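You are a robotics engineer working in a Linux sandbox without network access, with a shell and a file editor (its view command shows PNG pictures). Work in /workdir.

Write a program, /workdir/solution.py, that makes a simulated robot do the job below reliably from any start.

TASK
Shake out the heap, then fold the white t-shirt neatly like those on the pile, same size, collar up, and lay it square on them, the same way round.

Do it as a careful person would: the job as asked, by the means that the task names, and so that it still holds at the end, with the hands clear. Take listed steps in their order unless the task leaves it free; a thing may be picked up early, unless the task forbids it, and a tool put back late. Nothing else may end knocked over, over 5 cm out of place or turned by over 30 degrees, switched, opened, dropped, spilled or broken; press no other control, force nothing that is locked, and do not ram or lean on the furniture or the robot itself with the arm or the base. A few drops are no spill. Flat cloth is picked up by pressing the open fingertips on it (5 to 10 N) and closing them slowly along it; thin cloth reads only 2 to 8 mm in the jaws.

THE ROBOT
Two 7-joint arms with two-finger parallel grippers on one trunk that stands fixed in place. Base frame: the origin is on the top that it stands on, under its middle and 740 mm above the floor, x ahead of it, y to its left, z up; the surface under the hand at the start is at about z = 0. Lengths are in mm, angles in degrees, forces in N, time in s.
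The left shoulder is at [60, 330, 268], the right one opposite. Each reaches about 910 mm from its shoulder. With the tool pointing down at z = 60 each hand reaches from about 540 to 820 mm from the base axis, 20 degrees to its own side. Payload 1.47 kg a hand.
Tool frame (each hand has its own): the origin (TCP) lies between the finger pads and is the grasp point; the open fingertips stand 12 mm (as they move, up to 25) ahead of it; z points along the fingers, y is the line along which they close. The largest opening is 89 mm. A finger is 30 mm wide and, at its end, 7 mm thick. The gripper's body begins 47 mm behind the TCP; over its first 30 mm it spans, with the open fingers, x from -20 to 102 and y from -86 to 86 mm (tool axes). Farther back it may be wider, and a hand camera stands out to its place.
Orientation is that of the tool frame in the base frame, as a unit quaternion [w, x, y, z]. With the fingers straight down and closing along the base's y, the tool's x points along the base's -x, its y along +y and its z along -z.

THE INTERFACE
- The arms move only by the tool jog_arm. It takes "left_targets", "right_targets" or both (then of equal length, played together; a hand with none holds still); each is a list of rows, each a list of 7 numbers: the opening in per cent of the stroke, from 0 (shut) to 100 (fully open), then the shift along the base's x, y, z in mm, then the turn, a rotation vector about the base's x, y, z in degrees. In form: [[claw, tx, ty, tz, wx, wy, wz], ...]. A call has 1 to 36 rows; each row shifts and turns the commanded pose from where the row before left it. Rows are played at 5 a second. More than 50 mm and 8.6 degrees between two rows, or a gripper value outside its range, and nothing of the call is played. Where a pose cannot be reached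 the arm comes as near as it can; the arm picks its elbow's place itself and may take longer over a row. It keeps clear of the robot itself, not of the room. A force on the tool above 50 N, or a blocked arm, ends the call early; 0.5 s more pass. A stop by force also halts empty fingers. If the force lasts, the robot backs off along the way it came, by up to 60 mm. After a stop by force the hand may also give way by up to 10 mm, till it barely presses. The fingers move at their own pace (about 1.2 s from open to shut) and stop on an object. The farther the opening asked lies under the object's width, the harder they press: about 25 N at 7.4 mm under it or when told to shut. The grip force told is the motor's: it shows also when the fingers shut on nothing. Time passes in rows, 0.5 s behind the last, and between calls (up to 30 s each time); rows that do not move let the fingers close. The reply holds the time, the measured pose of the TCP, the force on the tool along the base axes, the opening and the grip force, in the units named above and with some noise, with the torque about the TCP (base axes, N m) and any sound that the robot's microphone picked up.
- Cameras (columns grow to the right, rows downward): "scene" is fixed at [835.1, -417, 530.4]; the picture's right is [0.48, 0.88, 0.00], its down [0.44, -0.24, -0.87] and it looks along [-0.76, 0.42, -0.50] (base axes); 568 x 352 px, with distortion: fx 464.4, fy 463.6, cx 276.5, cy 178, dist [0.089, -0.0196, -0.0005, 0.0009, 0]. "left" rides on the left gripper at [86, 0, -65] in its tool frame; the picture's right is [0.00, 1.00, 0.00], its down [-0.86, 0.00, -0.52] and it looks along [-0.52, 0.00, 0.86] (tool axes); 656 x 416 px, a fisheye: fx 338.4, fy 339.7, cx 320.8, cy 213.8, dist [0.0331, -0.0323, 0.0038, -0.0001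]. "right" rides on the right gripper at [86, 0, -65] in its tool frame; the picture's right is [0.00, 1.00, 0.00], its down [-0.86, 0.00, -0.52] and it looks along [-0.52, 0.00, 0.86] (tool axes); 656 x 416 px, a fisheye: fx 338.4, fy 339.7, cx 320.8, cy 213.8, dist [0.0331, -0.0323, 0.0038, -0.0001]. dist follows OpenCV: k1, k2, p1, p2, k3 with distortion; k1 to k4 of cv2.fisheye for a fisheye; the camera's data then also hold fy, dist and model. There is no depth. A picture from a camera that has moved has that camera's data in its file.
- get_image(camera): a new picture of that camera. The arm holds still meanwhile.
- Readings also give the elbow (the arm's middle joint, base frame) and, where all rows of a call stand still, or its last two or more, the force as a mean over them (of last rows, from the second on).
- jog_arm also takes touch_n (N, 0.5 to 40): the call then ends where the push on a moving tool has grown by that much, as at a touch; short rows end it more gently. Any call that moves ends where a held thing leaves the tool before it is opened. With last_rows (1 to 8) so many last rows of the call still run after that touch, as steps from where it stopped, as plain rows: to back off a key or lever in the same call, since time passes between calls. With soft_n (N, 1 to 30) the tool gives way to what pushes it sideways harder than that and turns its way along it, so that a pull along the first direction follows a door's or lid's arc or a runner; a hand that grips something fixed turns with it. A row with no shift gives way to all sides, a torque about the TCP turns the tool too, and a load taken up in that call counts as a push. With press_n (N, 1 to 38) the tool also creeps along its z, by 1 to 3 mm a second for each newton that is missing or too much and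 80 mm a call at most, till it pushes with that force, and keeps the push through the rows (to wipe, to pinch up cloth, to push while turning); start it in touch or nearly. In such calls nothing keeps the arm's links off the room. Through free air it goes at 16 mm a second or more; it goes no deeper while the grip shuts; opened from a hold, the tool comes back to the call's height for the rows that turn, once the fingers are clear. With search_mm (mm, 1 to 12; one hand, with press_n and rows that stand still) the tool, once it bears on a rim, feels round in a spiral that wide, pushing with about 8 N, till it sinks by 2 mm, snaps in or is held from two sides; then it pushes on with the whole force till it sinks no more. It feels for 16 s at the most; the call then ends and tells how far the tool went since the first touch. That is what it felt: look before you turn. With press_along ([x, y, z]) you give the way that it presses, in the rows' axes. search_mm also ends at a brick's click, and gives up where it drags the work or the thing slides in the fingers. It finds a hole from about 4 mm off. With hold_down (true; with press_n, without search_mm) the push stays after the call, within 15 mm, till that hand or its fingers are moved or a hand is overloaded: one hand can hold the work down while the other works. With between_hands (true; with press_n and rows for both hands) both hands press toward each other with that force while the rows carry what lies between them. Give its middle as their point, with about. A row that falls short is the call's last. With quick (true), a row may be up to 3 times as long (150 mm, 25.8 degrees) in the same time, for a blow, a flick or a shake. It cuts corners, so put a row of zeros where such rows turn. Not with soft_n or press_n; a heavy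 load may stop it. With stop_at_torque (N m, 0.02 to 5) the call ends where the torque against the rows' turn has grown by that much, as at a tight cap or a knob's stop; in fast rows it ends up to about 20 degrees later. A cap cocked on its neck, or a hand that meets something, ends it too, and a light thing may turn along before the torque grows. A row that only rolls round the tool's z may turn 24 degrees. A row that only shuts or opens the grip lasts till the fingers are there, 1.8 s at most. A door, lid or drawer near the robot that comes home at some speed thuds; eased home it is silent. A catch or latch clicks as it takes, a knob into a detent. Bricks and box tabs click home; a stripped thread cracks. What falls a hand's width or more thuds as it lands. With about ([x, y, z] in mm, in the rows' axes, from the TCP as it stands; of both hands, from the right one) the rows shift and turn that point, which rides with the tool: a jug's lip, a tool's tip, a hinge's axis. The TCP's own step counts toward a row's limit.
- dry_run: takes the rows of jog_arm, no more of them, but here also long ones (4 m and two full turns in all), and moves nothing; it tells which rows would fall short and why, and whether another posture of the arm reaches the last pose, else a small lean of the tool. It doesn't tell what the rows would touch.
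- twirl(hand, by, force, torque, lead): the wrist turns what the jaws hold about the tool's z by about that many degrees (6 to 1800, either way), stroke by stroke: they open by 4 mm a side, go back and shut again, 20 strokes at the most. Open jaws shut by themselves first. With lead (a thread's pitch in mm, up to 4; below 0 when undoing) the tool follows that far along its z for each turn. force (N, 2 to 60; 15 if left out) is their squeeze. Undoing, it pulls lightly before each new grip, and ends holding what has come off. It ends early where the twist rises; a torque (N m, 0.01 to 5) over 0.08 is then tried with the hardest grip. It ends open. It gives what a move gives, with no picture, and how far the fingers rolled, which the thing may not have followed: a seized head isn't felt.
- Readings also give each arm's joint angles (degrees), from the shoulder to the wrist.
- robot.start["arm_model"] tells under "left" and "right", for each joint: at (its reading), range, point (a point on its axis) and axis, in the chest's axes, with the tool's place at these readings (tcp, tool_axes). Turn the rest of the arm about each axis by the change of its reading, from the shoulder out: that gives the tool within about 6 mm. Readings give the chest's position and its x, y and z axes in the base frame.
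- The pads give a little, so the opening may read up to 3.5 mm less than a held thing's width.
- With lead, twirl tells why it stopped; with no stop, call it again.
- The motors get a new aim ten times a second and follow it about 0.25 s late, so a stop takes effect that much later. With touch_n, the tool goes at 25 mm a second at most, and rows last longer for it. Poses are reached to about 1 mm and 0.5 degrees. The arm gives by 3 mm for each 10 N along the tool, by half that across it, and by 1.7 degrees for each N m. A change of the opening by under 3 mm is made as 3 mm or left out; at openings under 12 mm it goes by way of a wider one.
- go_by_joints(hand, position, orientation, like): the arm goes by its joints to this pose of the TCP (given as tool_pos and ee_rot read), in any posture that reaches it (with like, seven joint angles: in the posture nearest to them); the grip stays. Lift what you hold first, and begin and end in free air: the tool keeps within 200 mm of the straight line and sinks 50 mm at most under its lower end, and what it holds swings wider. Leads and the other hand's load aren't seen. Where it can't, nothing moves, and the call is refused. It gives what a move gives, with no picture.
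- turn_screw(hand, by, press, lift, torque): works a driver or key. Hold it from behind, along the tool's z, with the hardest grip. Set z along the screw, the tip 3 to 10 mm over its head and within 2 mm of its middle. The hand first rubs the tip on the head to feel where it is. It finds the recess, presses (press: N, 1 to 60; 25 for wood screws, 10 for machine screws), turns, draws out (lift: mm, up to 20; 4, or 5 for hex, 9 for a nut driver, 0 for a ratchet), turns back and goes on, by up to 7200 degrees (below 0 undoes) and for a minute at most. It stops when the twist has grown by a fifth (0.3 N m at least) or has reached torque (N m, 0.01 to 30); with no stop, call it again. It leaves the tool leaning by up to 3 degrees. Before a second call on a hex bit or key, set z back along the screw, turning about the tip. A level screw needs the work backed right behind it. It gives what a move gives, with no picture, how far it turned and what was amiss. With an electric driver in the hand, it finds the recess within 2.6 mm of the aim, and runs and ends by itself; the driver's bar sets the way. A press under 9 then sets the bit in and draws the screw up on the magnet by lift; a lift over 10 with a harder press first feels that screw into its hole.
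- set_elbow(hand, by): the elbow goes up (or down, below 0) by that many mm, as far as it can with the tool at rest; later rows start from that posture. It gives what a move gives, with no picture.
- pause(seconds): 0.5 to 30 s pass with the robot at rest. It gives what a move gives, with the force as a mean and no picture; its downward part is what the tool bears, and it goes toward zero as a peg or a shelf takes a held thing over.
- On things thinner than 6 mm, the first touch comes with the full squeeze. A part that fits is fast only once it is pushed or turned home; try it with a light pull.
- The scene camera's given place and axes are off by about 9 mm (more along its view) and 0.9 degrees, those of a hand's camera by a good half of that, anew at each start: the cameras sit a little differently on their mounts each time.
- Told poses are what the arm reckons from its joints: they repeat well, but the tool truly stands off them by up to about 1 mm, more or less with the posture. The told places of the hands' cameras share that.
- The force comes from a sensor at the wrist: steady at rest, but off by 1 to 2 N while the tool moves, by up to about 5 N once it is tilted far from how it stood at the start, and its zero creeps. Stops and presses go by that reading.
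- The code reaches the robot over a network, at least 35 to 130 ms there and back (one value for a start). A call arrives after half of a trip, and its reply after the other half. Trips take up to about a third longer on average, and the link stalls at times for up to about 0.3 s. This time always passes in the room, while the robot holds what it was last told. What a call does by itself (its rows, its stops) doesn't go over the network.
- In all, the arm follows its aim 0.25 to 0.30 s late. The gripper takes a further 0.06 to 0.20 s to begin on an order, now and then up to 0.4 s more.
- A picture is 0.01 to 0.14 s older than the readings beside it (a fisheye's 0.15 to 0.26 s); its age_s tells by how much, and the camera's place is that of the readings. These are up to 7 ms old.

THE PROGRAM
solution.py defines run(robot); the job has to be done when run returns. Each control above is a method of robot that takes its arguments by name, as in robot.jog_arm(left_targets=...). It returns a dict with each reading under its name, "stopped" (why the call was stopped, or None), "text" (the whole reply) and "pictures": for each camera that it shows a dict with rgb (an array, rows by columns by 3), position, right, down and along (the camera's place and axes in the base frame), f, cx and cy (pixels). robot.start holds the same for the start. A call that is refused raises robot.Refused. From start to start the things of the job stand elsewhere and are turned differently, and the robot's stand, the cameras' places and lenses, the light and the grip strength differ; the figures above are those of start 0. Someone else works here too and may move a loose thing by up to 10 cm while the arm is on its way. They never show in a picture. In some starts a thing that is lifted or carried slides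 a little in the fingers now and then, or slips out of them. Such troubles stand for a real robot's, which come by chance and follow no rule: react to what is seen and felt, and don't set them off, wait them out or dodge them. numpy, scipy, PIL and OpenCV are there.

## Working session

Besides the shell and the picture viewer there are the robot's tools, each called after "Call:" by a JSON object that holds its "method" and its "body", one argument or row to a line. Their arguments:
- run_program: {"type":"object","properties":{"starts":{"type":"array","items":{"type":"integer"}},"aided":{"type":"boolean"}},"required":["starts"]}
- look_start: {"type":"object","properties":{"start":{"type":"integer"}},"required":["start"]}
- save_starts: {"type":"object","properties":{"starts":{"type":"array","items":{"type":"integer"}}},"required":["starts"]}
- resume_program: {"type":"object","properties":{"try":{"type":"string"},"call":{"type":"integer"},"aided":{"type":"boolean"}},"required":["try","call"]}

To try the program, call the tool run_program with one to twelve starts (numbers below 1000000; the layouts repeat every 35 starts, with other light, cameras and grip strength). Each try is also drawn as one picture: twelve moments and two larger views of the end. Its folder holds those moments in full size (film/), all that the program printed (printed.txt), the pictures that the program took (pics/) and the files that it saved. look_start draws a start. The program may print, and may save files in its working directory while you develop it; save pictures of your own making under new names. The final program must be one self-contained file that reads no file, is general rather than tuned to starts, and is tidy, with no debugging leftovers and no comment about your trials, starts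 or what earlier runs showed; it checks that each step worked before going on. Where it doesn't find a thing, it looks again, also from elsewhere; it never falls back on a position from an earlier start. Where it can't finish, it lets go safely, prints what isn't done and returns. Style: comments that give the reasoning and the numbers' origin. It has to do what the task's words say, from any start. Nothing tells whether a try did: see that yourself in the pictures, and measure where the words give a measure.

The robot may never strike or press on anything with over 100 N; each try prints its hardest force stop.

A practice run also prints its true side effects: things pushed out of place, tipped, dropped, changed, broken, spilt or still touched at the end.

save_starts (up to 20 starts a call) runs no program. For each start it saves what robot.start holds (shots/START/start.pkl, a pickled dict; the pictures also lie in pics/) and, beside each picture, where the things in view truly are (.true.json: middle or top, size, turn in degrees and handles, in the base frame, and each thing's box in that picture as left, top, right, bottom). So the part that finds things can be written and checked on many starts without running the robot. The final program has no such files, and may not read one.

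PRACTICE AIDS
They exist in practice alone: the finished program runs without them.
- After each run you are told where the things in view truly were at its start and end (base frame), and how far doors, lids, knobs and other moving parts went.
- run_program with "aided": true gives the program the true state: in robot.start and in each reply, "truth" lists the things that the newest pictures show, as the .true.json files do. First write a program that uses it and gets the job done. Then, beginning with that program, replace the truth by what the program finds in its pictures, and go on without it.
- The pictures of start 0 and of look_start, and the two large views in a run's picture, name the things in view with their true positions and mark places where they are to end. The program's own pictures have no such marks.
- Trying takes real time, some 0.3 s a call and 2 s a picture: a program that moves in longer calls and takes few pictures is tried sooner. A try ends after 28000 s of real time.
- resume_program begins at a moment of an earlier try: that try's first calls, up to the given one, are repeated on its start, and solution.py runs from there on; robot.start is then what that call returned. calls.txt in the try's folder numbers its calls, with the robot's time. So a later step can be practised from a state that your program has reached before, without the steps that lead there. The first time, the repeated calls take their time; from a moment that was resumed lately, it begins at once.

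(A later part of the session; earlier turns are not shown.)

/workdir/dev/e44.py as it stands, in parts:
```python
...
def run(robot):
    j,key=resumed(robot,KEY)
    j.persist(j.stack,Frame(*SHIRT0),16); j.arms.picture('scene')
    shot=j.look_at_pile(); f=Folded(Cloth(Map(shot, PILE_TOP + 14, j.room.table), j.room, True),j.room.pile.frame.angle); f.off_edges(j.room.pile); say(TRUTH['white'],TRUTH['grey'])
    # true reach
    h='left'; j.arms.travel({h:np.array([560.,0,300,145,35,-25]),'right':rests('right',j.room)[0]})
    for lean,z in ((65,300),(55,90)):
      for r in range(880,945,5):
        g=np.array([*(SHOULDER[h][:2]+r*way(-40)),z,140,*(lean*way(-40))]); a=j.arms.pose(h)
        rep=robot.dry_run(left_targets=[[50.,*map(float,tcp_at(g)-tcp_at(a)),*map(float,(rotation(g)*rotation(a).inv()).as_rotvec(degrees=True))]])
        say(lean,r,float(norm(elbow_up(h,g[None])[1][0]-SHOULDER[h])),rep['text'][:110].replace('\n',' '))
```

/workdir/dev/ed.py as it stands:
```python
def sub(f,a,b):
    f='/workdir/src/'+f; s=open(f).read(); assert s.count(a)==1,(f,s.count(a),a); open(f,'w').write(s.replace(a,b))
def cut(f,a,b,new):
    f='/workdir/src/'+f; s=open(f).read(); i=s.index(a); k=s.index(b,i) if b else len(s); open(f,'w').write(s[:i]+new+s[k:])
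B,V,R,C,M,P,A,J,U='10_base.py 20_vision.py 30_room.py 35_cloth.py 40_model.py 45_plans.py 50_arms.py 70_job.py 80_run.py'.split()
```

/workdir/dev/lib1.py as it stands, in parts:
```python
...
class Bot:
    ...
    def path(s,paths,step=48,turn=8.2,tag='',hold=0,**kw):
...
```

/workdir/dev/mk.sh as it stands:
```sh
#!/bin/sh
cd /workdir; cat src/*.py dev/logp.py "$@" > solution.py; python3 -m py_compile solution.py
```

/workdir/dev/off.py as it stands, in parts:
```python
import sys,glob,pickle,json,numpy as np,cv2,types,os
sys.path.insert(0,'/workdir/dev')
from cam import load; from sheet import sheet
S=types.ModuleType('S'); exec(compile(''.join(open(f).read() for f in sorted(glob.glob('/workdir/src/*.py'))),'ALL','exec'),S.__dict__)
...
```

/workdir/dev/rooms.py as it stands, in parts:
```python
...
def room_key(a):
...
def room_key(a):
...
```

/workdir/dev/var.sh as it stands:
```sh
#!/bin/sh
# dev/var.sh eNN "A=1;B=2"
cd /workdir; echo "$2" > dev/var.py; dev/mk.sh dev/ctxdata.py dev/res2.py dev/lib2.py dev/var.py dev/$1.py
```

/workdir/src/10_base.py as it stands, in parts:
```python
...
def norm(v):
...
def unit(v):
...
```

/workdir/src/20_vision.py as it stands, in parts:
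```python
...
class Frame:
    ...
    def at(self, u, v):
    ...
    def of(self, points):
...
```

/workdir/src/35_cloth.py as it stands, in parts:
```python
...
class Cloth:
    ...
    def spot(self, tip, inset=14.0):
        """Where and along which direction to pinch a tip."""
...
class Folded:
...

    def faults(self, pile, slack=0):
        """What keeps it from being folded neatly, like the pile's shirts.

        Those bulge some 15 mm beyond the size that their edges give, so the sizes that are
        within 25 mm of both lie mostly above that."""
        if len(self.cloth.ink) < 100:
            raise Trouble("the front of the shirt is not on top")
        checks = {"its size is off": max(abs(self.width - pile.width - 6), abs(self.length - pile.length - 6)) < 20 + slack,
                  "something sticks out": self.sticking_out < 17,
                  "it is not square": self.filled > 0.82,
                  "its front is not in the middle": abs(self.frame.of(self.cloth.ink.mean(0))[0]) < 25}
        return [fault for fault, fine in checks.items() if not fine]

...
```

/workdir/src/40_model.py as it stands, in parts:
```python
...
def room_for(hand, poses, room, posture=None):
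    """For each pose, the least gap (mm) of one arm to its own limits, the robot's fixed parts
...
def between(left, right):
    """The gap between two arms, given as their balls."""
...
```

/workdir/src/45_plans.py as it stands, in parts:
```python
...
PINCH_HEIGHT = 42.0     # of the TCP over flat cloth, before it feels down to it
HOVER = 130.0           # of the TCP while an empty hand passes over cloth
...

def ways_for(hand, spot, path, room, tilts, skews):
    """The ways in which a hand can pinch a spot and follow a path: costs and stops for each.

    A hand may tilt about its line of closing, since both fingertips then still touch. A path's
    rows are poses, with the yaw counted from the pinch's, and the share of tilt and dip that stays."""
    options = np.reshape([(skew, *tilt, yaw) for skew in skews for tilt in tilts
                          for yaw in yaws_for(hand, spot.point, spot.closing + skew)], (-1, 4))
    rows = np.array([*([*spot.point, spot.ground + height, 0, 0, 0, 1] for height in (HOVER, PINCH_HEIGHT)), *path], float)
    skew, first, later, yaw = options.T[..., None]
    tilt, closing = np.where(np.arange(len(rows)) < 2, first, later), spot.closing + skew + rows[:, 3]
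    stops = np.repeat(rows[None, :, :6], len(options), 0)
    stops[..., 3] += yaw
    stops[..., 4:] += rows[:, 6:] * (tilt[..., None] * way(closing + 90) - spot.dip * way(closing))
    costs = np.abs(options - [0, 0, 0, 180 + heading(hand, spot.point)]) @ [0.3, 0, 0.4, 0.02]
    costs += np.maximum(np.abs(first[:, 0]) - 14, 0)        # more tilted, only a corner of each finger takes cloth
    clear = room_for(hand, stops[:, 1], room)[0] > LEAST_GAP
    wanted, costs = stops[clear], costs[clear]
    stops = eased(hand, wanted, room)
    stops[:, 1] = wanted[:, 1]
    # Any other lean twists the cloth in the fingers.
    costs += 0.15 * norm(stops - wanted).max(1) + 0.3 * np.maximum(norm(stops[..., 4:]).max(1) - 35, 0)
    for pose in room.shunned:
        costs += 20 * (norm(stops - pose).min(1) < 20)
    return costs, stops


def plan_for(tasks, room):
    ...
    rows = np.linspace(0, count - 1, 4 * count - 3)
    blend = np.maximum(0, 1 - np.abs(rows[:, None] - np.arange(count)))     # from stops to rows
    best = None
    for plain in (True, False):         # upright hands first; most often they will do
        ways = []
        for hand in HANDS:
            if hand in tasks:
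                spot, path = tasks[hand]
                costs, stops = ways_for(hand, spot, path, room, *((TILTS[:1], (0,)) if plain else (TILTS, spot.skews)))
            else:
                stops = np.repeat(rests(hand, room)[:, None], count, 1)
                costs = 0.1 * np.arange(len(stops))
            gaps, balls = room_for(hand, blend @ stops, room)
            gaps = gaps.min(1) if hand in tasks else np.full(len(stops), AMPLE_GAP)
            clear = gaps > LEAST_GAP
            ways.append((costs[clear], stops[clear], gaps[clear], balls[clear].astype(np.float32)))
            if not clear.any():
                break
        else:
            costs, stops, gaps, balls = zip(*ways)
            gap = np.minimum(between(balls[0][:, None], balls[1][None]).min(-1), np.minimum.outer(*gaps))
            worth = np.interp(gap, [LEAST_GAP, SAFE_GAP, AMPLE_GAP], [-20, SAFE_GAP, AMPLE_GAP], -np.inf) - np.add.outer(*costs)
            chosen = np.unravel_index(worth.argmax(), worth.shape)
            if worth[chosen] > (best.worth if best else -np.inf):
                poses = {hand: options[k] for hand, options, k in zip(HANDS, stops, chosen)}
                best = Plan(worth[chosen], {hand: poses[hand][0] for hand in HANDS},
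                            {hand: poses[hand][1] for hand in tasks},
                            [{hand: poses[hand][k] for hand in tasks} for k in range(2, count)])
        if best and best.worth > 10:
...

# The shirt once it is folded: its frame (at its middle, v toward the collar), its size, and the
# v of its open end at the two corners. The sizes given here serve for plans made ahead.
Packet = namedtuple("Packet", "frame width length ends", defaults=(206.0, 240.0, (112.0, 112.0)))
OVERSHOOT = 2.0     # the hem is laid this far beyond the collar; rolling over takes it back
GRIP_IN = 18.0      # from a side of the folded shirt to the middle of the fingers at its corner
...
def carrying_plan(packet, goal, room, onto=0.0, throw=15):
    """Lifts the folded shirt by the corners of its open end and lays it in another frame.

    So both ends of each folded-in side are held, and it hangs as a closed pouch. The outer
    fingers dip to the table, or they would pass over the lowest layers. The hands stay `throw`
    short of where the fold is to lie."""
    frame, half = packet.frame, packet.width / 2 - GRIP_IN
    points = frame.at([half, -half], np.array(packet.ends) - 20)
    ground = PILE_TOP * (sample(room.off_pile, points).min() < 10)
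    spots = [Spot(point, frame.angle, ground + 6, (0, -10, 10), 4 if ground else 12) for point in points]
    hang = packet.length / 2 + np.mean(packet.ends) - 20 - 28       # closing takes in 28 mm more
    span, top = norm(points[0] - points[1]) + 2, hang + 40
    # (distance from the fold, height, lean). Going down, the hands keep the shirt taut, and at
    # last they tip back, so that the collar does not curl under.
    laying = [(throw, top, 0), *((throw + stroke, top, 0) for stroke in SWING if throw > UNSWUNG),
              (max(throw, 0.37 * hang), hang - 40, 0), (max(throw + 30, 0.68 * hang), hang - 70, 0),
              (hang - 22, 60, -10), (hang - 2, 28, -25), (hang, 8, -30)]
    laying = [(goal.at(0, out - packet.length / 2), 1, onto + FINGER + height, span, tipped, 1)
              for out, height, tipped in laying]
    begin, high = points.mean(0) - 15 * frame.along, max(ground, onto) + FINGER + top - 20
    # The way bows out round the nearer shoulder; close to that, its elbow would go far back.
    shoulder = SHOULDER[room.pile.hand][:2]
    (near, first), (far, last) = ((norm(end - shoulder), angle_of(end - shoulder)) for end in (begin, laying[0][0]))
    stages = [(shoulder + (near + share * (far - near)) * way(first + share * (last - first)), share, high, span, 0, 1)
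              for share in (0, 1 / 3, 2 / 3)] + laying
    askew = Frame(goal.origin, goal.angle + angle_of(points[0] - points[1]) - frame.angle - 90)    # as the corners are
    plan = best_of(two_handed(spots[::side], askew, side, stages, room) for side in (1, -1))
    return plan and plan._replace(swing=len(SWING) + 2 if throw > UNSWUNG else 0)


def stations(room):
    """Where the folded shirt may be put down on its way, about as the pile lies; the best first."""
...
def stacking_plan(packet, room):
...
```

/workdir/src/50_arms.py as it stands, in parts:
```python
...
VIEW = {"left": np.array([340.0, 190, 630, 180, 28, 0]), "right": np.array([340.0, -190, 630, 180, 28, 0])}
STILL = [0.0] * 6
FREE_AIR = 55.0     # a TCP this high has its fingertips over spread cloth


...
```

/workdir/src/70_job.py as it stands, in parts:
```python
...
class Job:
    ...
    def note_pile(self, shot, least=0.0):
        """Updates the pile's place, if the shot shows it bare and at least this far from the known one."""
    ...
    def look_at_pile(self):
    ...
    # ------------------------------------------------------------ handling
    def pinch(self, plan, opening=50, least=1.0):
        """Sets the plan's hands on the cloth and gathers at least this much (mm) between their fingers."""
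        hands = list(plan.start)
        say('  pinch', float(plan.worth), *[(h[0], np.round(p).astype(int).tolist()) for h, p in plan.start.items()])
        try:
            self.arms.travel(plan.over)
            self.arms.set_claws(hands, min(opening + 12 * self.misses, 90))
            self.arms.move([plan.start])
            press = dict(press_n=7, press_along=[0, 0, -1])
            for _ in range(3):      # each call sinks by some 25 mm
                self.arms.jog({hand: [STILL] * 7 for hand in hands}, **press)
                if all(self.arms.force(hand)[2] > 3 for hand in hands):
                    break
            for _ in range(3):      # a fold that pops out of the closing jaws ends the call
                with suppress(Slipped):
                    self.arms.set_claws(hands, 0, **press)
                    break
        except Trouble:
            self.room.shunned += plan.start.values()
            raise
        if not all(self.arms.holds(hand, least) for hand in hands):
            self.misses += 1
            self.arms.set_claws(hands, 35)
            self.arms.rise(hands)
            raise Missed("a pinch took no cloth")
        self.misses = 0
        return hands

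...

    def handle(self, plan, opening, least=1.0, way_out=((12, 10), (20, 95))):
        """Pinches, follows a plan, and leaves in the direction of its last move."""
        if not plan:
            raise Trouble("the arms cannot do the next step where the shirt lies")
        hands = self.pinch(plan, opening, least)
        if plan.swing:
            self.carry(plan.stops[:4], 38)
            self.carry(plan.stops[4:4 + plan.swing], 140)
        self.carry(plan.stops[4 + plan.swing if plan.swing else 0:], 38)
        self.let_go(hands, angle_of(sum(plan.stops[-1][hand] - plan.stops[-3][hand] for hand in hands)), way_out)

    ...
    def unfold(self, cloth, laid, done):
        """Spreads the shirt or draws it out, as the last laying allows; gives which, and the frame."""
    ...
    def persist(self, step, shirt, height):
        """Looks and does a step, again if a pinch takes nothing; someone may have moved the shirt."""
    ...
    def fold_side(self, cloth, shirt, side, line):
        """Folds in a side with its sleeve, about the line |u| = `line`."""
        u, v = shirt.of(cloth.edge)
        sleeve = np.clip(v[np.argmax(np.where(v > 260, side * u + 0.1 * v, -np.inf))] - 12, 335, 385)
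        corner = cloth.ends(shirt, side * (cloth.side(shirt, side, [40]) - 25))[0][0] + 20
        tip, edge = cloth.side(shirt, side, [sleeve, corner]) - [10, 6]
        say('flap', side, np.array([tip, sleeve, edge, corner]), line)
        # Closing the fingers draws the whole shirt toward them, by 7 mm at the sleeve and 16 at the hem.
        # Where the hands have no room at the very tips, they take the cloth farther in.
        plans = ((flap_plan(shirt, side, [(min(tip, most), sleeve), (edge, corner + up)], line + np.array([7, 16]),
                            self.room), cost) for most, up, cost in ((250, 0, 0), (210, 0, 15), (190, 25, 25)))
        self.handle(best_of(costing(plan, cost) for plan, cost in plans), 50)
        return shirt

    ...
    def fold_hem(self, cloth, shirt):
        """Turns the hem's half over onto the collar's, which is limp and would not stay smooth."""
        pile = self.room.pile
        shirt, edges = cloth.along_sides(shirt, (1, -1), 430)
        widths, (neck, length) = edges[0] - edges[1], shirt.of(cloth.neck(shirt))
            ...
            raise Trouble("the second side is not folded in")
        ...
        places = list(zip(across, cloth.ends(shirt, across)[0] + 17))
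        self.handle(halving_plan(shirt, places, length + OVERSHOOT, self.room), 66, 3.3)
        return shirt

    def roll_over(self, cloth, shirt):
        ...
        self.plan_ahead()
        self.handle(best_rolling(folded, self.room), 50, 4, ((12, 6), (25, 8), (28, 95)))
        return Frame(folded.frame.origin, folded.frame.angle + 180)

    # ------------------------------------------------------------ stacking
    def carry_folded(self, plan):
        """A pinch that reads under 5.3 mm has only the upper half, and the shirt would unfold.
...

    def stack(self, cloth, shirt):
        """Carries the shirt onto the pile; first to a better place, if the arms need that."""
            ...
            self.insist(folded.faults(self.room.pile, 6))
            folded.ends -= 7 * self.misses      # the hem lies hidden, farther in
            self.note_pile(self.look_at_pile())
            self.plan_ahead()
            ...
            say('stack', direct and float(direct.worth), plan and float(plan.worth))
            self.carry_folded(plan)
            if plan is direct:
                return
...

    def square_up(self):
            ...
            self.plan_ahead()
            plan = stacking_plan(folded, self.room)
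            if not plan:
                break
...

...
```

```bash
cd /workdir; grep -v "go_by" runs/061_start33/log.txt | cut -c1-420 | awk '!/^[56]5 /{print} /^[56]5 /{print substr($0,1,100)}'; python3 dev/zoom.py 061; cat out/t5a.txt out/t5b.txt | cut -c1-200
```

```text
ctx 056:33
1 t=348 pic right own [418,-15,3] [341,14,4] [370,134,9] [461,102,11] neck [398,31,12] top 34.0
  folded [439,109] 243.08 202.0 234.0 ends [109,129] out 13.44 fill 0.89 ink 322 [1,-49] widths [193,191,196,200,203,205,203,205,203]
3 t=352 pic right own [418,-15,3] [341,14,4] [370,134,9] [461,102,11] neck [398,31,12] top 34.0
stack -25.72 -25.72
  pinch -25.72 ('l', [315, 50, 48, 153, 5, 11]) ('r', [472, -8, 48, 163, 3, 11])
6 [307] t=361 pinch<handle L[316,50,136,153,6,11] w58.3 F[0,0,0] e4 R[472,-8,136,163,3,11] w58.8 F[0,0,0] e4 
7 [314] t=363 pinch<handle L[316,49,49,153,5,11] w58.3 F[0,-1,-1] e1 R[473,-8,49,163,4,12] w58.8 F[0,-1,0] e5 
8 [326] t=365 pinch<handle L[315,48,28,153,5,11] w58.8 F[-2,0,3] e3 R[473,-8,29,163,4,12] w58.8 F[-1,0,3] e6 
9 [340] t=367 pinch<handle L[314,46,26,152,5,10] w59.5 F[-4,-2,7] e4 R[473,-8,28,163,4,11] w59.2 F[-2,-2,6] e6 
10 [396] t=373 pinch<handle L[317,48,28,153,6,11] w6.0 F[1,0,7] e3 R[474,-5,32,163,4,12] w8.4 F[0,2,7] e8 
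11 [461] t=381 carry<handle L[378,-485,82,104,1,-52] w4.8 F[0,-1,3] e61 R[440,-646,81,114,-18,-6] w7.6 F[0,2,6] e68 
12 [484] t=383 let_go<handle L[377,-486,81,104,1,-52] w30.4 F[0,-1,3] e62 R[440,-645,82,114,-18,-6] w30.4 F[-1,-1,1] e68 
13 [494] t=384 let_go<handle L[336,-495,87,103,-1,-46] w30.8 F[1,1,0] e46 R[398,-655,84,114,-18,-6] w30.8 F[0,-1,0] e64 
15 [516] t=387 let_go<handle L[334,-496,174,104,1,-52] w30.8 F[0,0,0] e69 R[395,-656,171,114,-18,-6] w30.4 F[0,-1,-1] e1 
16 t=387 pic scene own [342,-617,50] [331,-532,52] [465,-483,52] [491,-588,51] neck [441,-603,75] top 105.0
20 [528] t=396 hold_eye<view L[380,330,520,180,5,0] w30.8 F[0,0,-1] e1 R[448,-549,480,180,25,0] w88.8 F[0,-1,-1] e6 
21 t=396 pic right own [342,-617,50] [331,-532,52] [465,-483,52] [491,-588,51] neck [441,-603,75] top 106.0
  folded [460,-566] -179.86 213.0 225.0 ends [103,132] out 19.38 fill 0.84 ink 191 [25,-82] widths [183,191,211,215,215,213,213,204,169]
  off [20,-3,31,-5] turn -13.82 [12,22]
{'name': 'white t-shirt', 'centre': [480.0, -567.0, 57.0], 'corners': [[562.0, -662.0, 30.0], [576.0, -471.0, 58.0], [330.0, -481.0, 45.0], [362.0, -664.0, 37.0]], 'top_z': 106.0, 'own_corners': [[342.0, -617.0, 50.0], [331.0, -532.0, 52.0], [465.0, -483.0, 52.0], [491.0, -588.0, 51.0]], 'lies_open': 0.28, 'neck': [441.0, -603.0, 75.0]} {'name': 'folded grey t-shirt', 'centre': [473.0, -552.0, 31.0], 'size': [215.0, 
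65 880 695.51 every row is in reach
65 885 700.32 every row is in reach
65 890 616.52 every row is in reach
65 895 621.51 every row is in reach
65 900 626.49 every row is in reach
65 905 631.47 every row is in reach
65 910 636.45 every row is in reach
65 915 641.43 every row is in reach
65 920 646.41 every row is in reach
65 925 651.39 left hand would fall short: row 1 (row 1: the arm is stretched; short by 3.0 mm and 0.
65 930 656.38 left hand would fall short: row 1 (row 1: the arm is stretched; short by 9.0 mm and 1.
65 935 661.36 left hand would fall short: row 1 (row 1: the arm is stretched; short by 16.0 mm and 1
65 940 666.34 left hand would fall short: row 1 (row 1: the arm is stretched; short by 19.0 mm and 1
55 880 703.43 every row is in reach
55 885 708.43 every row is in reach
55 890 635.3 every row is in reach
55 895 640.23 every row is in reach
55 900 645.15 every row is in reach
55 905 650.08 every row is in reach
55 910 655.02 left hand would fall short: row 1 (row 1: the arm is stretched; short by 8.0 mm and 0.
55 915 659.95 left hand would fall short: row 1 (row 1: the arm is stretched; short by 13.0 mm and 0
55 920 664.88 left hand would fall short: row 1 (row 1: the arm is stretched; short by 19.0 mm and 1
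55 925 669.81 left hand would fall short: row 1 (row 1: the arm is stretched; short by 24.0 mm and 1
55 930 674.75 left hand would fall short: row 1 (row 1: the arm is stretched; short by 30.0 mm and 1
55 935 679.69 left hand would fall short: row 1 (row 1: the arm is stretched; short by 35.0 mm and 1
55 940 684.62 left hand would fall short: row 1 (row 1: the arm is stretched; short by 41.0 mm and 1
6 0 D X S H20 f-10 f-13 f-4 R0 C2s OK | sim 262 cpu 125 seats 7 trips 50 worst -4
6 1 D X S H20 f3 f-6 f-5 R-2 C1s OK | sim 251 cpu 69 seats 3 trips 49 worst -6
   tightJ go_by_joints<travel<hold_eye -10 ['-10 l:mast:b+@2/6'] [ 89. -41.  12. 169. -10.  52.  28.] [ 92. -62.  -0. 159. -29.  65.  49.]
6 2 D X S H20 f-2 f-7 f-9 R-13 C3s OK | sim 261 cpu 56 seats 6 trips 49 worst -10
27 0 D X S H230 f8 f-8 f9 R-22 C-22 C4 OK | sim 268 cpu 167 seats 8 trips 51 worst 4
27 1 D X S H230 H230 f0 f-10 f9 R-22 C-22 C3 OK | sim 306 cpu 60 seats 9 trips 56 worst -1
0 0 D X S H250 H240 f10 f13 f10 R-3 C-3 OK | sim 274 cpu 99 seats 8 trips 47 worst 3
2 0 D X S H260 H100 f14 f12 f9 R2 C0 OK | sim 259 cpu 81 seats 5 trips 45 worst 1
3 0 D X S H250 H250 f12 f12 f8 R-4 C-5 OK | sim 280 cpu 100 seats 9 trips 49 worst 3
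5 0 D X S H270 f8 f17 f4 R-3 C-2 OK | sim 231 cpu 101 seats 5 trips 40 worst -5
7 0 D X S H250 H250 f5 f13 f0 R4 C4 OK | sim 277 cpu 92 seats 9 trips 49 worst 2
8 0 D X S H260 H250 f5 f13 f0 R4 C4 OK | sim 269 cpu 79 seats 7 trips 48 worst 2
```

View /workdir/out/a.png

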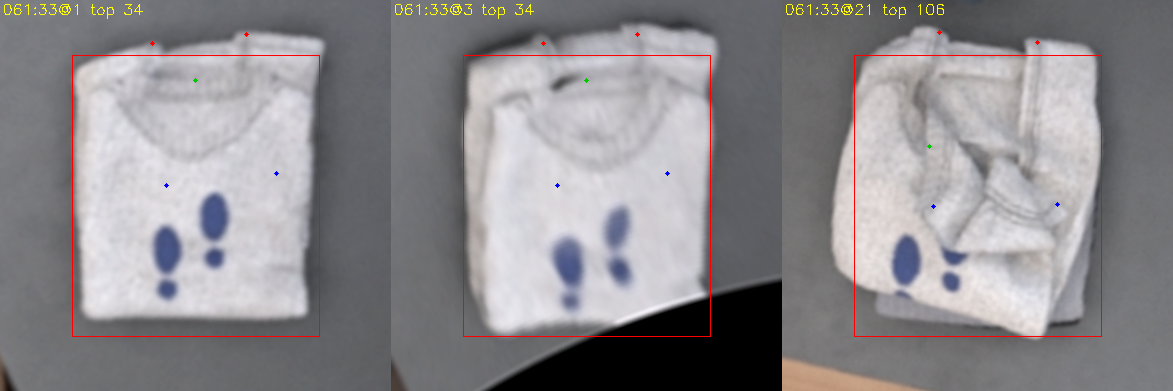

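```bash
cd /workdir; cat > /tmp/p5.py <<'E'
import sys; sys.path.insert(0,'/workdir/dev')
from ed import *
sub(C,'''    def faults(self, pile, slack=0):''','''    def find_holds(self, deeper):
        """Where the fingers go at the open end's corners: from beyond the outline to well within
        both hem and shoulders. Those end 128 mm from the print's middle."""
        inner = np.minimum(self.ends - 49, self.frame.of(self.cloth.ink.mean(0))[1] + 128 - 30) - deeper
        self.holds, self.gape = inner, np.clip((self.ends + 9 - inner).max(), 58, 82)

    def faults(self, pile, slack=0):''')
cut(P,"# The shirt once it is folded:","OVERSHOOT = ",'''# The shirt once it is folded: its frame (at its middle, v toward the collar), its size, the v of
# the inner fingers that take its open end, and how wide (mm) the jaws are open for that. The
# sizes given here serve for plans made ahead.
Packet = namedtuple("Packet", "frame width length holds gape", defaults=(206.0, 236.0, (62.0, 62.0), 60.0))
''')
sub(P,"points = frame.at([half, -half], np.array(packet.ends) - 20)","points = frame.at([half, -half], np.array(packet.holds) + packet.gape / 2)")
sub(P,"hang = packet.length / 2 + np.mean(packet.ends) - 20 - 28       # closing takes in 28 mm more","hang = packet.length / 2 + np.mean(packet.holds)")
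sub(J,"            folded.ends -= 7 * self.misses      # the hem lies hidden, farther in\n","            folded.find_holds(8 * self.misses)      # a hem that lies hidden is farther in\n")
sub(J,"            self.carry_folded(plan)\n            if plan is","            self.carry_folded(plan, folded)\n            if plan is")
sub(J,"            plan = stacking_plan(folded, self.room)\n            if not plan:","            folded.find_holds(8 * self.misses)\n            plan = stacking_plan(folded, self.room)\n            if not plan:")
sub(J,"                self.carry_folded(plan)\n        return","                self.carry_folded(plan, folded)\n        return")
cut(J,"    def carry_folded(","    def stack(",'''    def carry_folded(self, plan, folded):
        """A pinch that reads under 6.6 mm mostly has only one half, and the shirt would unfold.
        On their way out, the inner fingers stroke the pinches' pleats flat."""
        self.handle(plan, folded.gape, 6.6 - 0.6 * self.misses, ((30, 1), (42, 8), (45, 95)))

''')
# openings in mm
sub(J,'''    def pinch(self, plan, opening=50, least=1.0):
        """Sets the plan's hands on the cloth and gathers at least this much (mm) between their fingers."""''',
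'''    def pinch(self, plan, gape=44, least=1.0):
        """Sets the plan's hands on the cloth, this wide open (mm), and gathers at least so much of it."""''')
sub(J,"min(opening + 12 * self.misses, 90))","min(gape + 8 * self.misses, 84) / STROKE * 100)")
sub(J,"def handle(self, plan, opening, least","def handle(self, plan, gape, least"); sub(J,"self.pinch(plan, opening, least)","self.pinch(plan, gape, least)")
sub(J,"for plan, cost in plans), 50)","for plan, cost in plans), 44)"); sub(J,"self.room), 66, 3.3)","self.room), 58, 3.3)"); sub(J,"self.room), 50, 4,","self.room), 44, 4,")
sub(A,"STILL = [0.0] * 6\n","STILL = [0.0] * 6\nSTROKE = 89.0       # mm between the open fingers\n")
E
python3 /tmp/p5.py; python3 - <<'E'
s=open('/workdir/dev/e44.py').read()
s=s[:s.index("    # true reach")]
s=s.replace("    j.persist(","    j.room.stations=stations(j.room); j.note_pile(j.look_at_pile()); j.room.landings=[(0,j.room.pile.frame,THROW)]; j.note_pile=lambda *a:0\n    j.persist(")
open('/workdir/dev/e44.py','w').write(s)
E
dev/var.sh e44 "KEY='056:33';PATIENCE=0;SHIRT0=([438,108],243);THROW=100"
```

```text
(no output)
```

Call:
{"method": "resume_program", "body": {
  "try": "057_start33",
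  "call": 165,
  "aided": true
}}

```text
start 33: the program ran to its end; ended at 371 s after 18 calls; force stops 0; side effects: none; picture: runs/062_start33/film.png
truly, at the start (base frame, mm): white t-shirt middle [418.0, -172.0, 37.0], its own corners (two of the hem, then the upper outer ends) [[498.0, -176.0, 1.0], [418.0, -195.0, 1.0], [400.0, -71.0, 1.0], [476.0, -243.0, 3.0]], the middle of its top edge [334.0, -112.0, 2.0], 16% lying open; folded grey t-shirt middle [477.0, -551.0, 31.0], turned 103.0 degrees; folded black t-shirt middle [475.0, -550.0, 10.0], turned 100.0 degrees
truly, at the end (base frame, mm): white t-shirt middle [442.0, 121.0, 12.0], its own corners (two of the hem, then the upper outer ends) [[418.0, -15.0, 3.0], [341.0, 14.0, 4.0], [370.0, 134.0, 9.0], [461.0, 102.0, 11.0]], the middle of its top edge [398.0, 31.0, 12.0], 27% lying open
CRASH Trouble('no clear way for the arms')
```

```bash
cd /workdir; cat runs/062_start33/log.txt | cut -c1-330;  cat out/t5a.txt out/t5b.txt | cut -c1-200 | tail -n +7 | grep -v "^[023578] 0"
```

```text
ctx 056:33
1 [4] t=351 go_by_joints<travel L[381,330,519,180,5,0] w31.6 F[0,0,-1] e2 R[456,-553,480,180,25,0] w88.8 F[0,0,0] e5 
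2 t=351 pic right own [418,-15,3] [341,14,4] [370,134,9] [461,102,11] neck [398,31,12] top 34.0
3 [10] t=354 go_by_joints<travel L[381,330,519,180,5,0] w31.6 F[0,0,0] e2 R[300,1,630,180,29,5] w88.8 F[0,0,0] e1 
4 t=354 pic right own [418,-15,3] [341,14,4] [370,134,9] [461,102,11] neck [398,31,12] top 34.0
  folded [439,108] 242.72 202.0 236.0 ends [108,128] out 11.35 fill 0.89 ink 323 [0,-50] widths [195,191,193,203,202,205,203,204,197]
5 [14] t=358 go_by_joints<travel L[381,330,519,180,5,0] w31.6 F[0,0,0] e2 R[448,-550,480,180,25,0] w88.8 F[0,0,0] e5 
6 t=358 pic right own [418,-15,3] [341,14,4] [370,134,9] [461,102,11] neck [398,31,12] top 34.0
stack -27.28 -27.28
  pinch -27.28 ('l', [324, 67, 48, 153, 5, 11]) ('r', [472, -9, 48, 153, 5, 11])
7 [19] t=361 go_by_joints<travel L[324,67,135,153,6,11] w31.6 F[0,-1,-1] e3 R[448,-550,480,180,25,0] w88.8 F[0,0,0] e5 
REFUSED go_by_joints ['go_by_joints', 'travel'] it found no way there; nothing moved
8 [21] t=363 go_by_joints<travel L[325,68,135,153,5,11] w31.6 F[0,-1,-1] e3 R[456,-369,365,171,12,4] w88.8 F[0,-1,0] e1 
REFUSED go_by_joints ['go_by_joints', 'travel'] it found no way there; nothing moved
9 [23] t=365 back_off<travel L[325,68,135,153,6,11] w31.6 F[0,-1,-1] e3 R[535,-370,426,171,12,4] w88.8 F[0,0,0] e1 
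REFUSED go_by_joints ['go_by_joints', 'travel'] it found no way there; nothing moved
10 [25] t=367 go_by_joints<travel L[325,68,135,153,5,11] w31.6 F[0,-1,-1] e3 R[514,-249,329,165,10,6] w88.8 F[0,0,0] e1 
REFUSED go_by_joints ['go_by_joints', 'travel'] it found no way there; nothing moved
11 [28] t=369 go_by_joints<travel L[325,68,135,153,6,11] w31.6 F[0,-1,-1] e3 R[500,-169,265,161,8,8] w88.8 F[0,-1,0] e1 
REFUSED go_by_joints ['go_by_joints', 'travel'] it found no way there; nothing moved
12 [29] t=371 go_by_joints<travel L[325,68,135,153,6,11] w31.6 F[0,-1,-1] e3 R[490,-117,222,158,7,9] w88.8 F[0,-1,0] e1 
REFUSED go_by_joints ['go_by_joints', 'travel'] it found no way there; nothing moved
Traceback (most recent call last):
  File "solution.py", line 1992, in run
    try: f(robot)
         ~^^^^^^^
  File "solution.py", line 2011, in run
    j.persist(j.stack,Frame(*SHIRT0),16); j.arms.picture('scene')
    ~~~~~~~~~^^^^^^^^^^^^^^^^^^^^^^^^^^^
  File "solution.py", line 1798, in persist
    return step(self.look(height), shirt)
  File "solution.py", line 1875, in stack
    self.carry_folded(plan, folded)
    ~~~~~~~~~~~~~~~~~^^^^^^^^^^^^^^
  File "solution.py", line 1861, in carry_folded
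    self.handle(plan, folded.gape, 6.6 - 0.6 * self.misses, ((30, 1), (42, 8), (45, 95)))
    ~~~~~~~~~~~^^^^^^^^^^^^^^^^^^^^^^^^^^^^^^^^^^^^^^^^^^^^^^^^^^^^^^^^^^^^^^^^^^^^^^^^^^
  File "solution.py", line 1680, in handle
    hands = self.pinch(plan, gape, least)
  File "solution.py", line 1569, in pinch
    self.arms.travel(plan.over)
    ~~~~~~~~~~~~~~~~^^^^^^^^^^^
  File "solution.py", line 1414, in travel
    raise Trouble("no clear way for the arms")
<run_path>.Trouble: no clear way for the arms

28 0 D X S H20 f-2 f-13 f-4 R-1 C-1 OK | sim 252 cpu 140 seats 4 trips 49 worst 4
   tight pinch<lay<spread 0/7 -24 plan -24 ['-24 l:pile:fin-@0/2'] [[454, 447, 29, 340, 0, 0], [449, 29, 29, 221, 0, 0]] [[-17, 11, 0, 141, 0, 27, 144], [43, 28, 0, 115, 0, 37, 2]]
28 1 D X S H20 f7 f-5 f-3 R-2 C-1 OK | sim 256 cpu 96 seats 3 trips 52 worst -24
9 0 D X S H120 H240 f12 f13 f4 R-7 C-7 OK | sim 265 cpu 101 seats 10 trips 43 worst 5
10 0 D X S H290 H290 f1 f12 f6 R6 C4 OK | sim 271 cpu 94 seats 7 trips 47 worst 0
```

```bash
cd /workdir; grep -c REFUSED runs/056_*/log.txt | tr '\n' ' '; grep -B2 -A2 REFUSED runs/056_*/log.txt | cut -c1-190 | head -40; cat > /tmp/t.py <<'E'
import sys,re; sys.path.insert(0,'/workdir/dev')
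from rooms import *
room=room_key('056:33'); G=[]
for f in sorted(glob.glob('runs/05[5-9]_*/log.txt')+glob.glob('runs/06*/log.txt')):
    for l in open(f):
        m=re.findall(r'([LR])\[([-\d,]+)\] w',l)
        if len(m)==2 and 'go_by' in l:
            b=[S.room_for(h,np.array([eval(p)],float),room)[1] for h,(_,p) in zip(S.HANDS,m)]; G.append((float(S.between(*b)[0]),f[5:-8],l.split()[0],m))
for g in sorted(G)[:8]: print(g)
print(S.between(*[S.room_for(h,np.array([p],float),room)[1] for h,p in zip(S.HANDS,([324,67,136,153,5,11],[472,-9,136,153,5,11]))]))
E
python3 /tmp/t.py
```

```text
runs/056_start0/log.txt:0 runs/056_start13/log.txt:0 runs/056_start17/log.txt:0 runs/056_start2/log.txt:0 runs/056_start22/log.txt:0 runs/056_start23/log.txt:0 runs/056_start27/log.txt:0 runs/056_start33/log.txt:0 runs/056_start34/log.txt:0 runs/056_start4/log.txt:0 runs/056_start6/log.txt:0 runs/056_start9/log.txt:0 (2.212739354459572, '056_start6', '14', [('L', '330,0,500,180,-8,0'), ('R', '322,-146,520,215,4,3')])
(8.982649244940347, '061_start33', '5', [('L', '316,50,136,153,6,11'), ('R', '472,-7,136,163,3,11')])
(9.89357731946994, '056_start13', '201', [('L', '421,-281,130,160,3,-5'), ('R', '147,-170,130,185,-17,-6')])
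(13.615323354958292, '056_start34', '400', [('L', '131,64,130,74,6,-2'), ('R', '131,-101,130,114,6,2')])
(14.421221143847148, '056_start0', '309', [('L', '362,249,480,56,-2,-2'), ('R', '223,46,481,235,1,9')])
(16.133886541209662, '056_start34', '203', [('L', '345,23,136,94,12,1'), ('R', '348,-157,136,94,12,1')])
(17.857926951618836, '056_start34', '188', [('L', '486,38,136,173,-15,-10'), ('R', '330,18,135,184,1,-12')])
(19.684082758507586, '056_start27', '119', [('L', '336,118,136,148,5,8'), ('R', '468,35,136,148,-6,16')])
[6.72006127]
```

```bash
cd /workdir; cat > /tmp/p6.py <<'E'
import sys; sys.path.insert(0,'/workdir/dev')
from ed import *
sub(P,"def ways_for(hand, spot, path, room, tilts, skews):","def ways_for(hand, spot, path, aside, room, tilts, skews):")
sub(P,"rows = np.array([*([*spot.point, spot.ground + height, 0, 0, 0, 1] for height in (HOVER, PINCH_HEIGHT)), *path], float)",
"rows = np.array([[*(spot.point + aside), spot.ground + HOVER, 0, 0, 0, 1],\n                     [*spot.point, spot.ground + PINCH_HEIGHT, 0, 0, 0, 1], *path], float)")
sub(P,'''                costs, stops = ways_for(hand, spot, path, room,''','''                # go_by_joints does not take the hands as near to each other as rows do.
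                aside = spot.point - np.mean([other.point for other, _ in tasks.values()], 0)
                aside = 15 * unit(aside) * (norm(aside) < 120)
                costs, stops = ways_for(hand, spot, path, aside, room,''')
sub(P,"between(balls[0][:, None], balls[1][None]).min(-1), np","between(balls[0][:, None], balls[1][None]).min(-1) - 4, np")
E
python3 /tmp/p6.py; dev/var.sh e44 "KEY='056:33';PATIENCE=0;SHIRT0=([438,108],243);THROW=100"
```

```text
(no output)
```

Call:
{"method": "resume_program", "body": {
  "try": "057_start33",
  "call": 165,
  "aided": true
}}

```text
start 33: the program ran to its end; ended at 398 s after 25 calls; force stops 0; side effects: none; picture: runs/063_start33/film.png
truly, at the start (base frame, mm): white t-shirt middle [418.0, -172.0, 37.0], its own corners (two of the hem, then the upper outer ends) [[498.0, -176.0, 1.0], [418.0, -195.0, 1.0], [400.0, -71.0, 1.0], [476.0, -243.0, 3.0]], the middle of its top edge [334.0, -112.0, 2.0], 16% lying open; folded grey t-shirt middle [477.0, -551.0, 31.0], turned 103.0 degrees; folded black t-shirt middle [475.0, -550.0, 10.0], turned 100.0 degrees
truly, at the end (base frame, mm): white t-shirt middle [476.0, -547.0, 54.0], its own corners (two of the hem, then the upper outer ends) [[349.0, -616.0, 45.0], [329.0, -538.0, 39.0], [451.0, -481.0, 52.0], [488.0, -570.0, 54.0]], the middle of its top edge [385.0, -568.0, 54.0], 27% lying open; folded grey t-shirt middle [477.0, -551.0, 31.0], turned 103.0 degrees
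```

```bash
cd /workdir; cat runs/063_start33/log.txt | cut -c1-430 | tail -n +9; python3 dev/zoom.py 063
```

```text
stack -27.55 -27.55
  pinch -27.55 ('l', [324, 67, 48, 152, 6, 11]) ('r', [472, -10, 48, 152, 6, 11])
7 [29] t=361 go_by_joints<travel L[311,74,135,153,6,11] w31.6 F[0,-1,0] e3 R[448,-549,480,180,25,0] w88.8 F[0,-1,0] e5 
8 [32] t=364 go_by_joints<travel L[311,74,135,153,6,11] w31.6 F[0,-1,0] e4 R[485,-16,136,153,5,11] w88.8 F[0,-1,0] e1 
9 [33] t=365 pinch<handle L[311,74,135,153,6,11] w81.6 F[0,-1,0] e4 R[485,-17,136,153,5,11] w81.6 F[0,0,0] e1 
10 [34] t=366 pinch<handle L[324,67,48,153,5,11] w81.6 F[0,0,0] e0 R[472,-9,49,153,5,11] w81.6 F[-1,-1,0] e3 
11 [45] t=368 pinch<handle L[324,67,26,153,6,11] w81.6 F[0,-1,-1] e1 R[471,-10,27,153,5,11] w81.6 F[0,0,-1] e6 
12 [58] t=370 pinch<handle L[324,64,22,152,5,10] w83.2 F[-3,-2,6] e1 R[471,-10,23,152,5,10] w83.2 F[-4,-3,8] e5 
13 [93] t=374 pinch<handle L[326,66,31,152,6,10] w8.8 F[2,-1,7] e1 R[474,-6,33,153,6,11] w10.0 F[0,2,7] e6 
14 [142] t=380 carry<handle L[472,-463,275,104,36,-45] w7.9 F[1,-6,-1] e2 R[512,-629,275,104,11,3] w8.8 F[-2,4,0] e17 
15 [159] t=382 carry<handle L[447,-470,170,104,33,-40] w7.9 F[0,-4,-1] e1 R[486,-635,171,104,12,3] w8.8 F[-1,3,0] e23 
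16 [178] t=384 carry<handle L[411,-480,86,104,5,-54] w7.6 F[0,-3,0] e56 R[452,-643,85,104,-17,-5] w8.4 F[-1,3,3] e74 
17 [193] t=385 let_go<handle L[411,-479,85,104,4,-54] w30.8 F[0,0,0] e57 R[452,-643,85,104,-17,-5] w31.6 F[0,-1,0] e73 
18 [209] t=387 let_go<handle L[369,-489,135,104,2,-49] w30.8 F[0,0,0] e51 R[410,-654,134,104,-17,-5] w31.6 F[0,-1,-1] e59 
19 [210] t=389 let_go<handle L[367,-490,180,104,2,-49] w30.8 F[0,0,0] e49 R[408,-654,178,104,-17,-5] w31.6 F[0,-1,0] e49 
20 t=389 pic scene own [349,-616,45] [329,-538,39] [451,-481,52] [488,-570,54] neck [385,-568,54] top 78.0
21 [216] t=393 go_by_joints<travel L[369,247,520,165,5,-1] w30.8 F[0,0,-1] e1 R[408,-654,178,104,-17,-5] w31.6 F[0,-1,0] e49 
22 [218] t=395 go_by_joints<travel L[369,247,520,165,5,-1] w30.8 F[0,0,-1] e1 R[448,-549,480,180,25,0] w31.6 F[0,-1,0] e5 
23 [219] t=396 go_by_joints<travel L[381,329,520,180,5,0] w30.8 F[0,-1,0] e1 R[448,-549,480,180,25,0] w31.6 F[0,-1,0] e5 
24 [220] t=398 hold_eye<view L[381,329,520,180,5,0] w30.8 F[0,-1,0] e1 R[449,-549,480,180,25,0] w88.3 F[0,-1,0] e5 
25 t=398 pic right own [349,-616,45] [329,-538,39] [451,-481,52] [488,-570,54] neck [385,-568,54] top 78.0
  folded [467,-553] -164.08 196.0 229.0 ends [119,117] out 7.45 fill 0.91 ink 367 [1,-54] widths [204,196,196,199,195,194,193,201,191]
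  off [-3,-2,12,-16] turn 2.03 [0,12]
{'name': 'white t-shirt', 'centre': [476.0, -547.0, 54.0], 'corners': [[593.0, -623.0, 67.0], [554.0, -428.0, 56.0], [332.0, -479.0, 19.0], [384.0, -674.0, 49.0]], 'top_z': 78.0, 'own_corners': [[349.0, -616.0, 45.0], [329.0, -538.0, 39.0], [451.0, -481.0, 52.0], [488.0, -570.0, 54.0]], 'lies_open': 0.27, 'neck': [385.0, -568.0, 54.0]} {'name': 'folded grey t-shirt', 'centre': [477.0, -551.0, 31.0], 'size': [215.0, 244.0, 21.0
```

View /workdir/out/a.png

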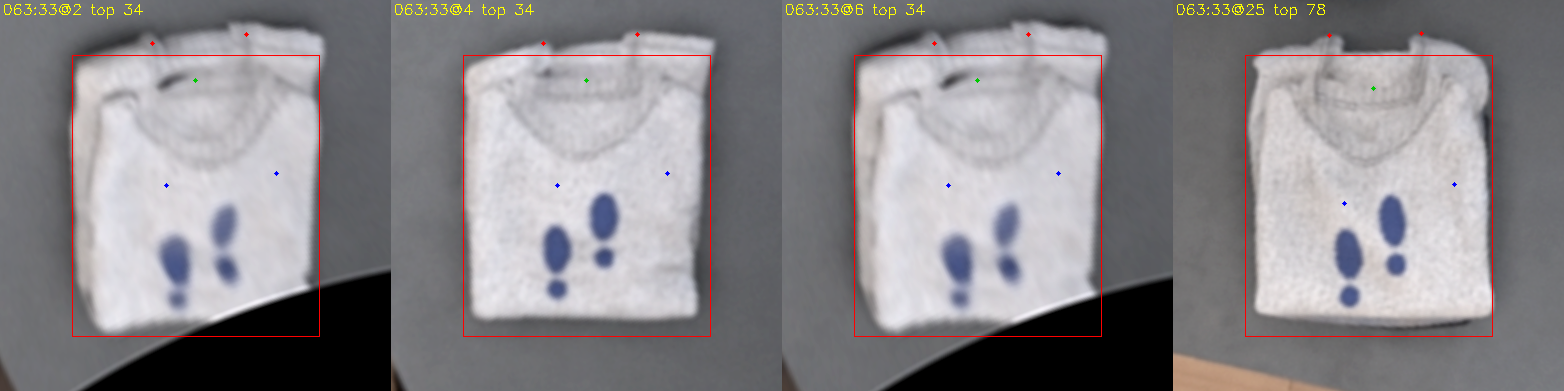

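```bash
cd /workdir; python3 - <<'E'
import sys; sys.path.insert(0,'/workdir/dev')
from ed import *
sub(P,"goal.at(0, out - packet.length / 2), 1,","goal.at(0, out - packet.length / 2 - 6), 1,")
E
cat out/t5a.txt out/t5b.txt | cut -c1-200 | tail -n +9 | grep -v "^[023578] 0"; for s in 0 2 4 6 9 13 17 22 23 27 33 34; do echo -n "$s: "; grep -h "^state\|flat?\|^  span\|^  tips\|^hem\|TROUBLE\|  ease" runs/056_start$s/log.txt | awk '/^state/{printf "| %s ",$2} /flat\?/{printf "(f%d/%d/%d) ",$2,$3,$4} /span/{printf "sp%d ",$2} /tips/{printf "t%d ",$2} /^hem/{printf "H "} /ease/{printf "ease "} /TROUBLE/{printf "TR "}'; echo; done
```

```text
28 1 D X S H20 f7 f-5 f-3 R-2 C-1 OK | sim 256 cpu 96 seats 3 trips 52 worst -24
30 0 D X S H240 f-7 f4 f-18 R-7 C-8 OK | sim 249 cpu 121 seats 7 trips 48 worst -5
   tight pinch<lay<spread 0/7 -24 plan -24 ['-24 l:pile:fin+@0/2'] [[245, 408, 30, 280, 2, -14], [573, 144, 30, 212, 12, 7]] [[-31, -22, -2, 177, 23, 33, 47], [44, 49, 0, 83, -4, 34, 15]]
30 1 D X S H240 f13 f-18 f5 R-23 C-23 C1 OK | sim 280 cpu 58 seats 11 trips 55 worst -24
22 1 D X S H270 f-4 f10 f-5 R7 C8 OK | sim 224 cpu 56 seats 4 trips 39 worst -3
22 2 D X S H270 f-8 f12 f-3 R5 C8 OK | sim 225 cpu 28 seats 4 trips 39 worst -3
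4 0 D X S H270 f8 f17 f4 R-25 C-22s OK | sim 233 cpu 121 seats 4 trips 41 worst 5
9 0 D X S H120 H240 f12 f13 f4 R-7 C-7 OK | sim 265 cpu 101 seats 10 trips 43 worst 5
10 0 D X S H290 H290 f1 f12 f6 R6 C4 OK | sim 271 cpu 94 seats 7 trips 47 worst 0
11 0 D X S H270 H260 f12 f18 f10 R4 C5 OK | sim 270 cpu 96 seats 6 trips 47 worst 4
12 0 D X S H280 H270 f6 f15 f7 R6 C6 OK | sim 262 cpu 78 seats 4 trips 45 worst 6
13 0 D X S H250 H120 f13 f16 f4 R-6 C-6 OK | sim 276 cpu 103 seats 10 trips 45 worst -3
0: | 0.42 | 0.62 t452 | 0.62 t460 | 0.59 t452 sp469 | 0.65 t444 sp449 | 0.63 t463 sp498 | 0.57 t443 | 0.62 t468 | 0.58 t504 sp521 | 0.63 t423 sp428 | 0.65 t441 sp444 | 0.56 t385 | 0.63 t450 | 0.54 t503 sp505 | 0.66 t398 sp386 TR | 0.86 (f159/167/328) H sp320 | 0.98 (f10/12/474) H sp320 | 0.99 (f4/8/481) ease 
2: | 0.42 | 0.66 t432 | 0.54 t478 | 0.62 t523 sp540 | 0.63 t503 sp491 | 0.98 (f151/156/346) H sp314 | 0.94 (f7/18/477) H sp320 | 0.99 (f5/11/482) ease 
4: | 0.42 | 0.62 t515 sp515 | 0.63 t517 sp503 | 0.97 (f119/127/365) 
6: | 0.39 | 0.64 t470 | 0.65 t437 | 0.57 t490 sp523 | 0.7 t443 sp432 TR | 0.63 | 0.63 t545 sp536 | 0.63 t502 sp504 | 0.98 (f101/107/382) H sp320 | 0.99 (f6/8/485) H sp319 | 0.98 (f5/7/486) ease TR | 0.98 (f5/7/487) ease H sp320 | 0.98 (f4/9/481) ease TR | 0.98 (f4/9/483) ease TR | 0.98 (f4/9/483) ease TR | 0.98 (f4/9/483) ease TR | 0.98 (f4/9/481) ease TR | 0.98 (f4/9/483) ease 
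9: | 0.41 | 0.4 | 0.57 t430 | 0.65 t448 | 0.7 t500 sp518 | 0.95 (f129/139/348) H sp320 | 0.99 (f4/6/491) ease 
13: | 0.42 | 0.55 t452 | 0.54 t463 | 0.64 t470 sp472 | 0.66 t455 sp429 | 0.72 t455 sp462 | 0.68 t424 | 0.67 t493 sp493 | 0.65 t363 sp394 | 0.65 t486 sp503 | 0.99 (f125/134/357) H sp320 | 0.93 (f9/19/486) H sp320 | 0.92 (f8/19/485) ease H sp320 | 0.97 (f17/18/481) H sp320 | 0.97 (f6/15/489) ease 
17: | 0.41 | 0.39 | 0.6 t469 | 0.56 t499 sp538 | 0.66 t519 sp507 | 0.96 (f121/130/360) H sp320 | 0.98 (f5/8/478) H sp320 | 0.99 (f4/7/487) ease TR | 0.5 | 0.5 t358 | 0.55 t520 sp506 | 0.71 t391 sp385 | 0.74 t469 sp462 | 0.62 t468 | 0.64 t494 sp510 | 0.59 t431 sp423 | 0.99 (f101/112/389) H sp317 | 0.99 (f10/12/495) ease 
22: | 0.41 | 0.56 t463 | 0.74 t513 sp537 | 0.66 t508 sp497 | 0.97 (f123/132/355) H sp320 | 0.99 (f5/9/490) H sp316 | 0.98 (f17/18/471) H sp315 | 0.97 (f11/13/472) ease H sp317 | 0.99 (f10/12/492) ease t520 | 0.58 t479 | 0.59 t461 | 0.58 t503 sp504 | 0.98 (f110/122/384) H sp320 | 0.97 (f4/10/486) ease H sp320 | 0.99 (f4/5/485) ease H sp320 | 0.99 (f2/3/483) ease H sp320 
23: | 0.4 | 0.56 t442 | 0.67 t472 | 0.62 t484 sp470 | 0.63 t441 sp429 TR | 0.64 | 0.63 t491 sp492 | 0.62 t382 sp386 | 0.92 (f108/115/379) H sp286 | 0.86 (f18/23/486) H sp316 | 0.93 (f13/20/484) H sp306 | 0.96 (f11/16/470) H sp305 | 0.97 (f20/23/465) t502 | 0.58 t506 sp491 | 0.75 t474 sp446 | 0.69 t518 sp540 | 0.62 t495 | 0.61 t528 sp535 | 0.64 t516 sp504 | 0.98 (f120/128/362) H sp320 | 0.91 (f10/29/493) H sp320 
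27: | 0.39 | 0.64 t499 sp485 | 0.97 (f114/131/376) H sp320 | 0.99 (f2/4/483) ease 
33: | 0.41 | 0.53 t502 sp488 | 0.99 (f151/161/338) H sp320 | 0.99 (f10/10/493) H sp320 | 1.0 (f9/12/494) ease TR | 0.56 | 0.64 t343 | 0.56 t530 sp536 | 0.61 t493 sp480 | 0.97 (f126/134/352) H sp315 | 0.98 (f5/11/482) H sp320 | 0.98 (f2/5/484) ease 
34: | 0.41 | 0.39 | 0.57 t473 | 0.67 t506 sp522 | 0.62 t517 sp504 | 0.95 (f124/134/352) H sp320 | 0.98 (f7/9/488) H sp319 | 0.97 (f8/14/493) ease TR | 0.6 | 0.59 t488 sp491 | 0.64 t427 sp398 | 0.7 t461 sp467 | 0.6 t382 | 0.51 t547 sp538 | 0.61 t503 sp504 | 0.99 (f113/121/374) H sp318 | 0.96 (f11/14/494) ease H sp320 | 0.99 (f9/10/488) ease 
```

```bash
cd /workdir; rm -rf old/src_064; cp -r src old/src_064; echo "PATIENCE=330" > dev/var.py; dev/mk.sh dev/var.py; export OMP_NUM_THREADS=1 OPENBLAS_NUM_THREADS=1; timeout 500 python3 dev/t5.py 23:0 2>&1 | tail -3 | cut -c1-200
```

```text
23 0 D X S H250 H250 f7 f16 f8 R-30 C-40s OK | sim 288 cpu 145 seats 7 trips 54 worst 2
```

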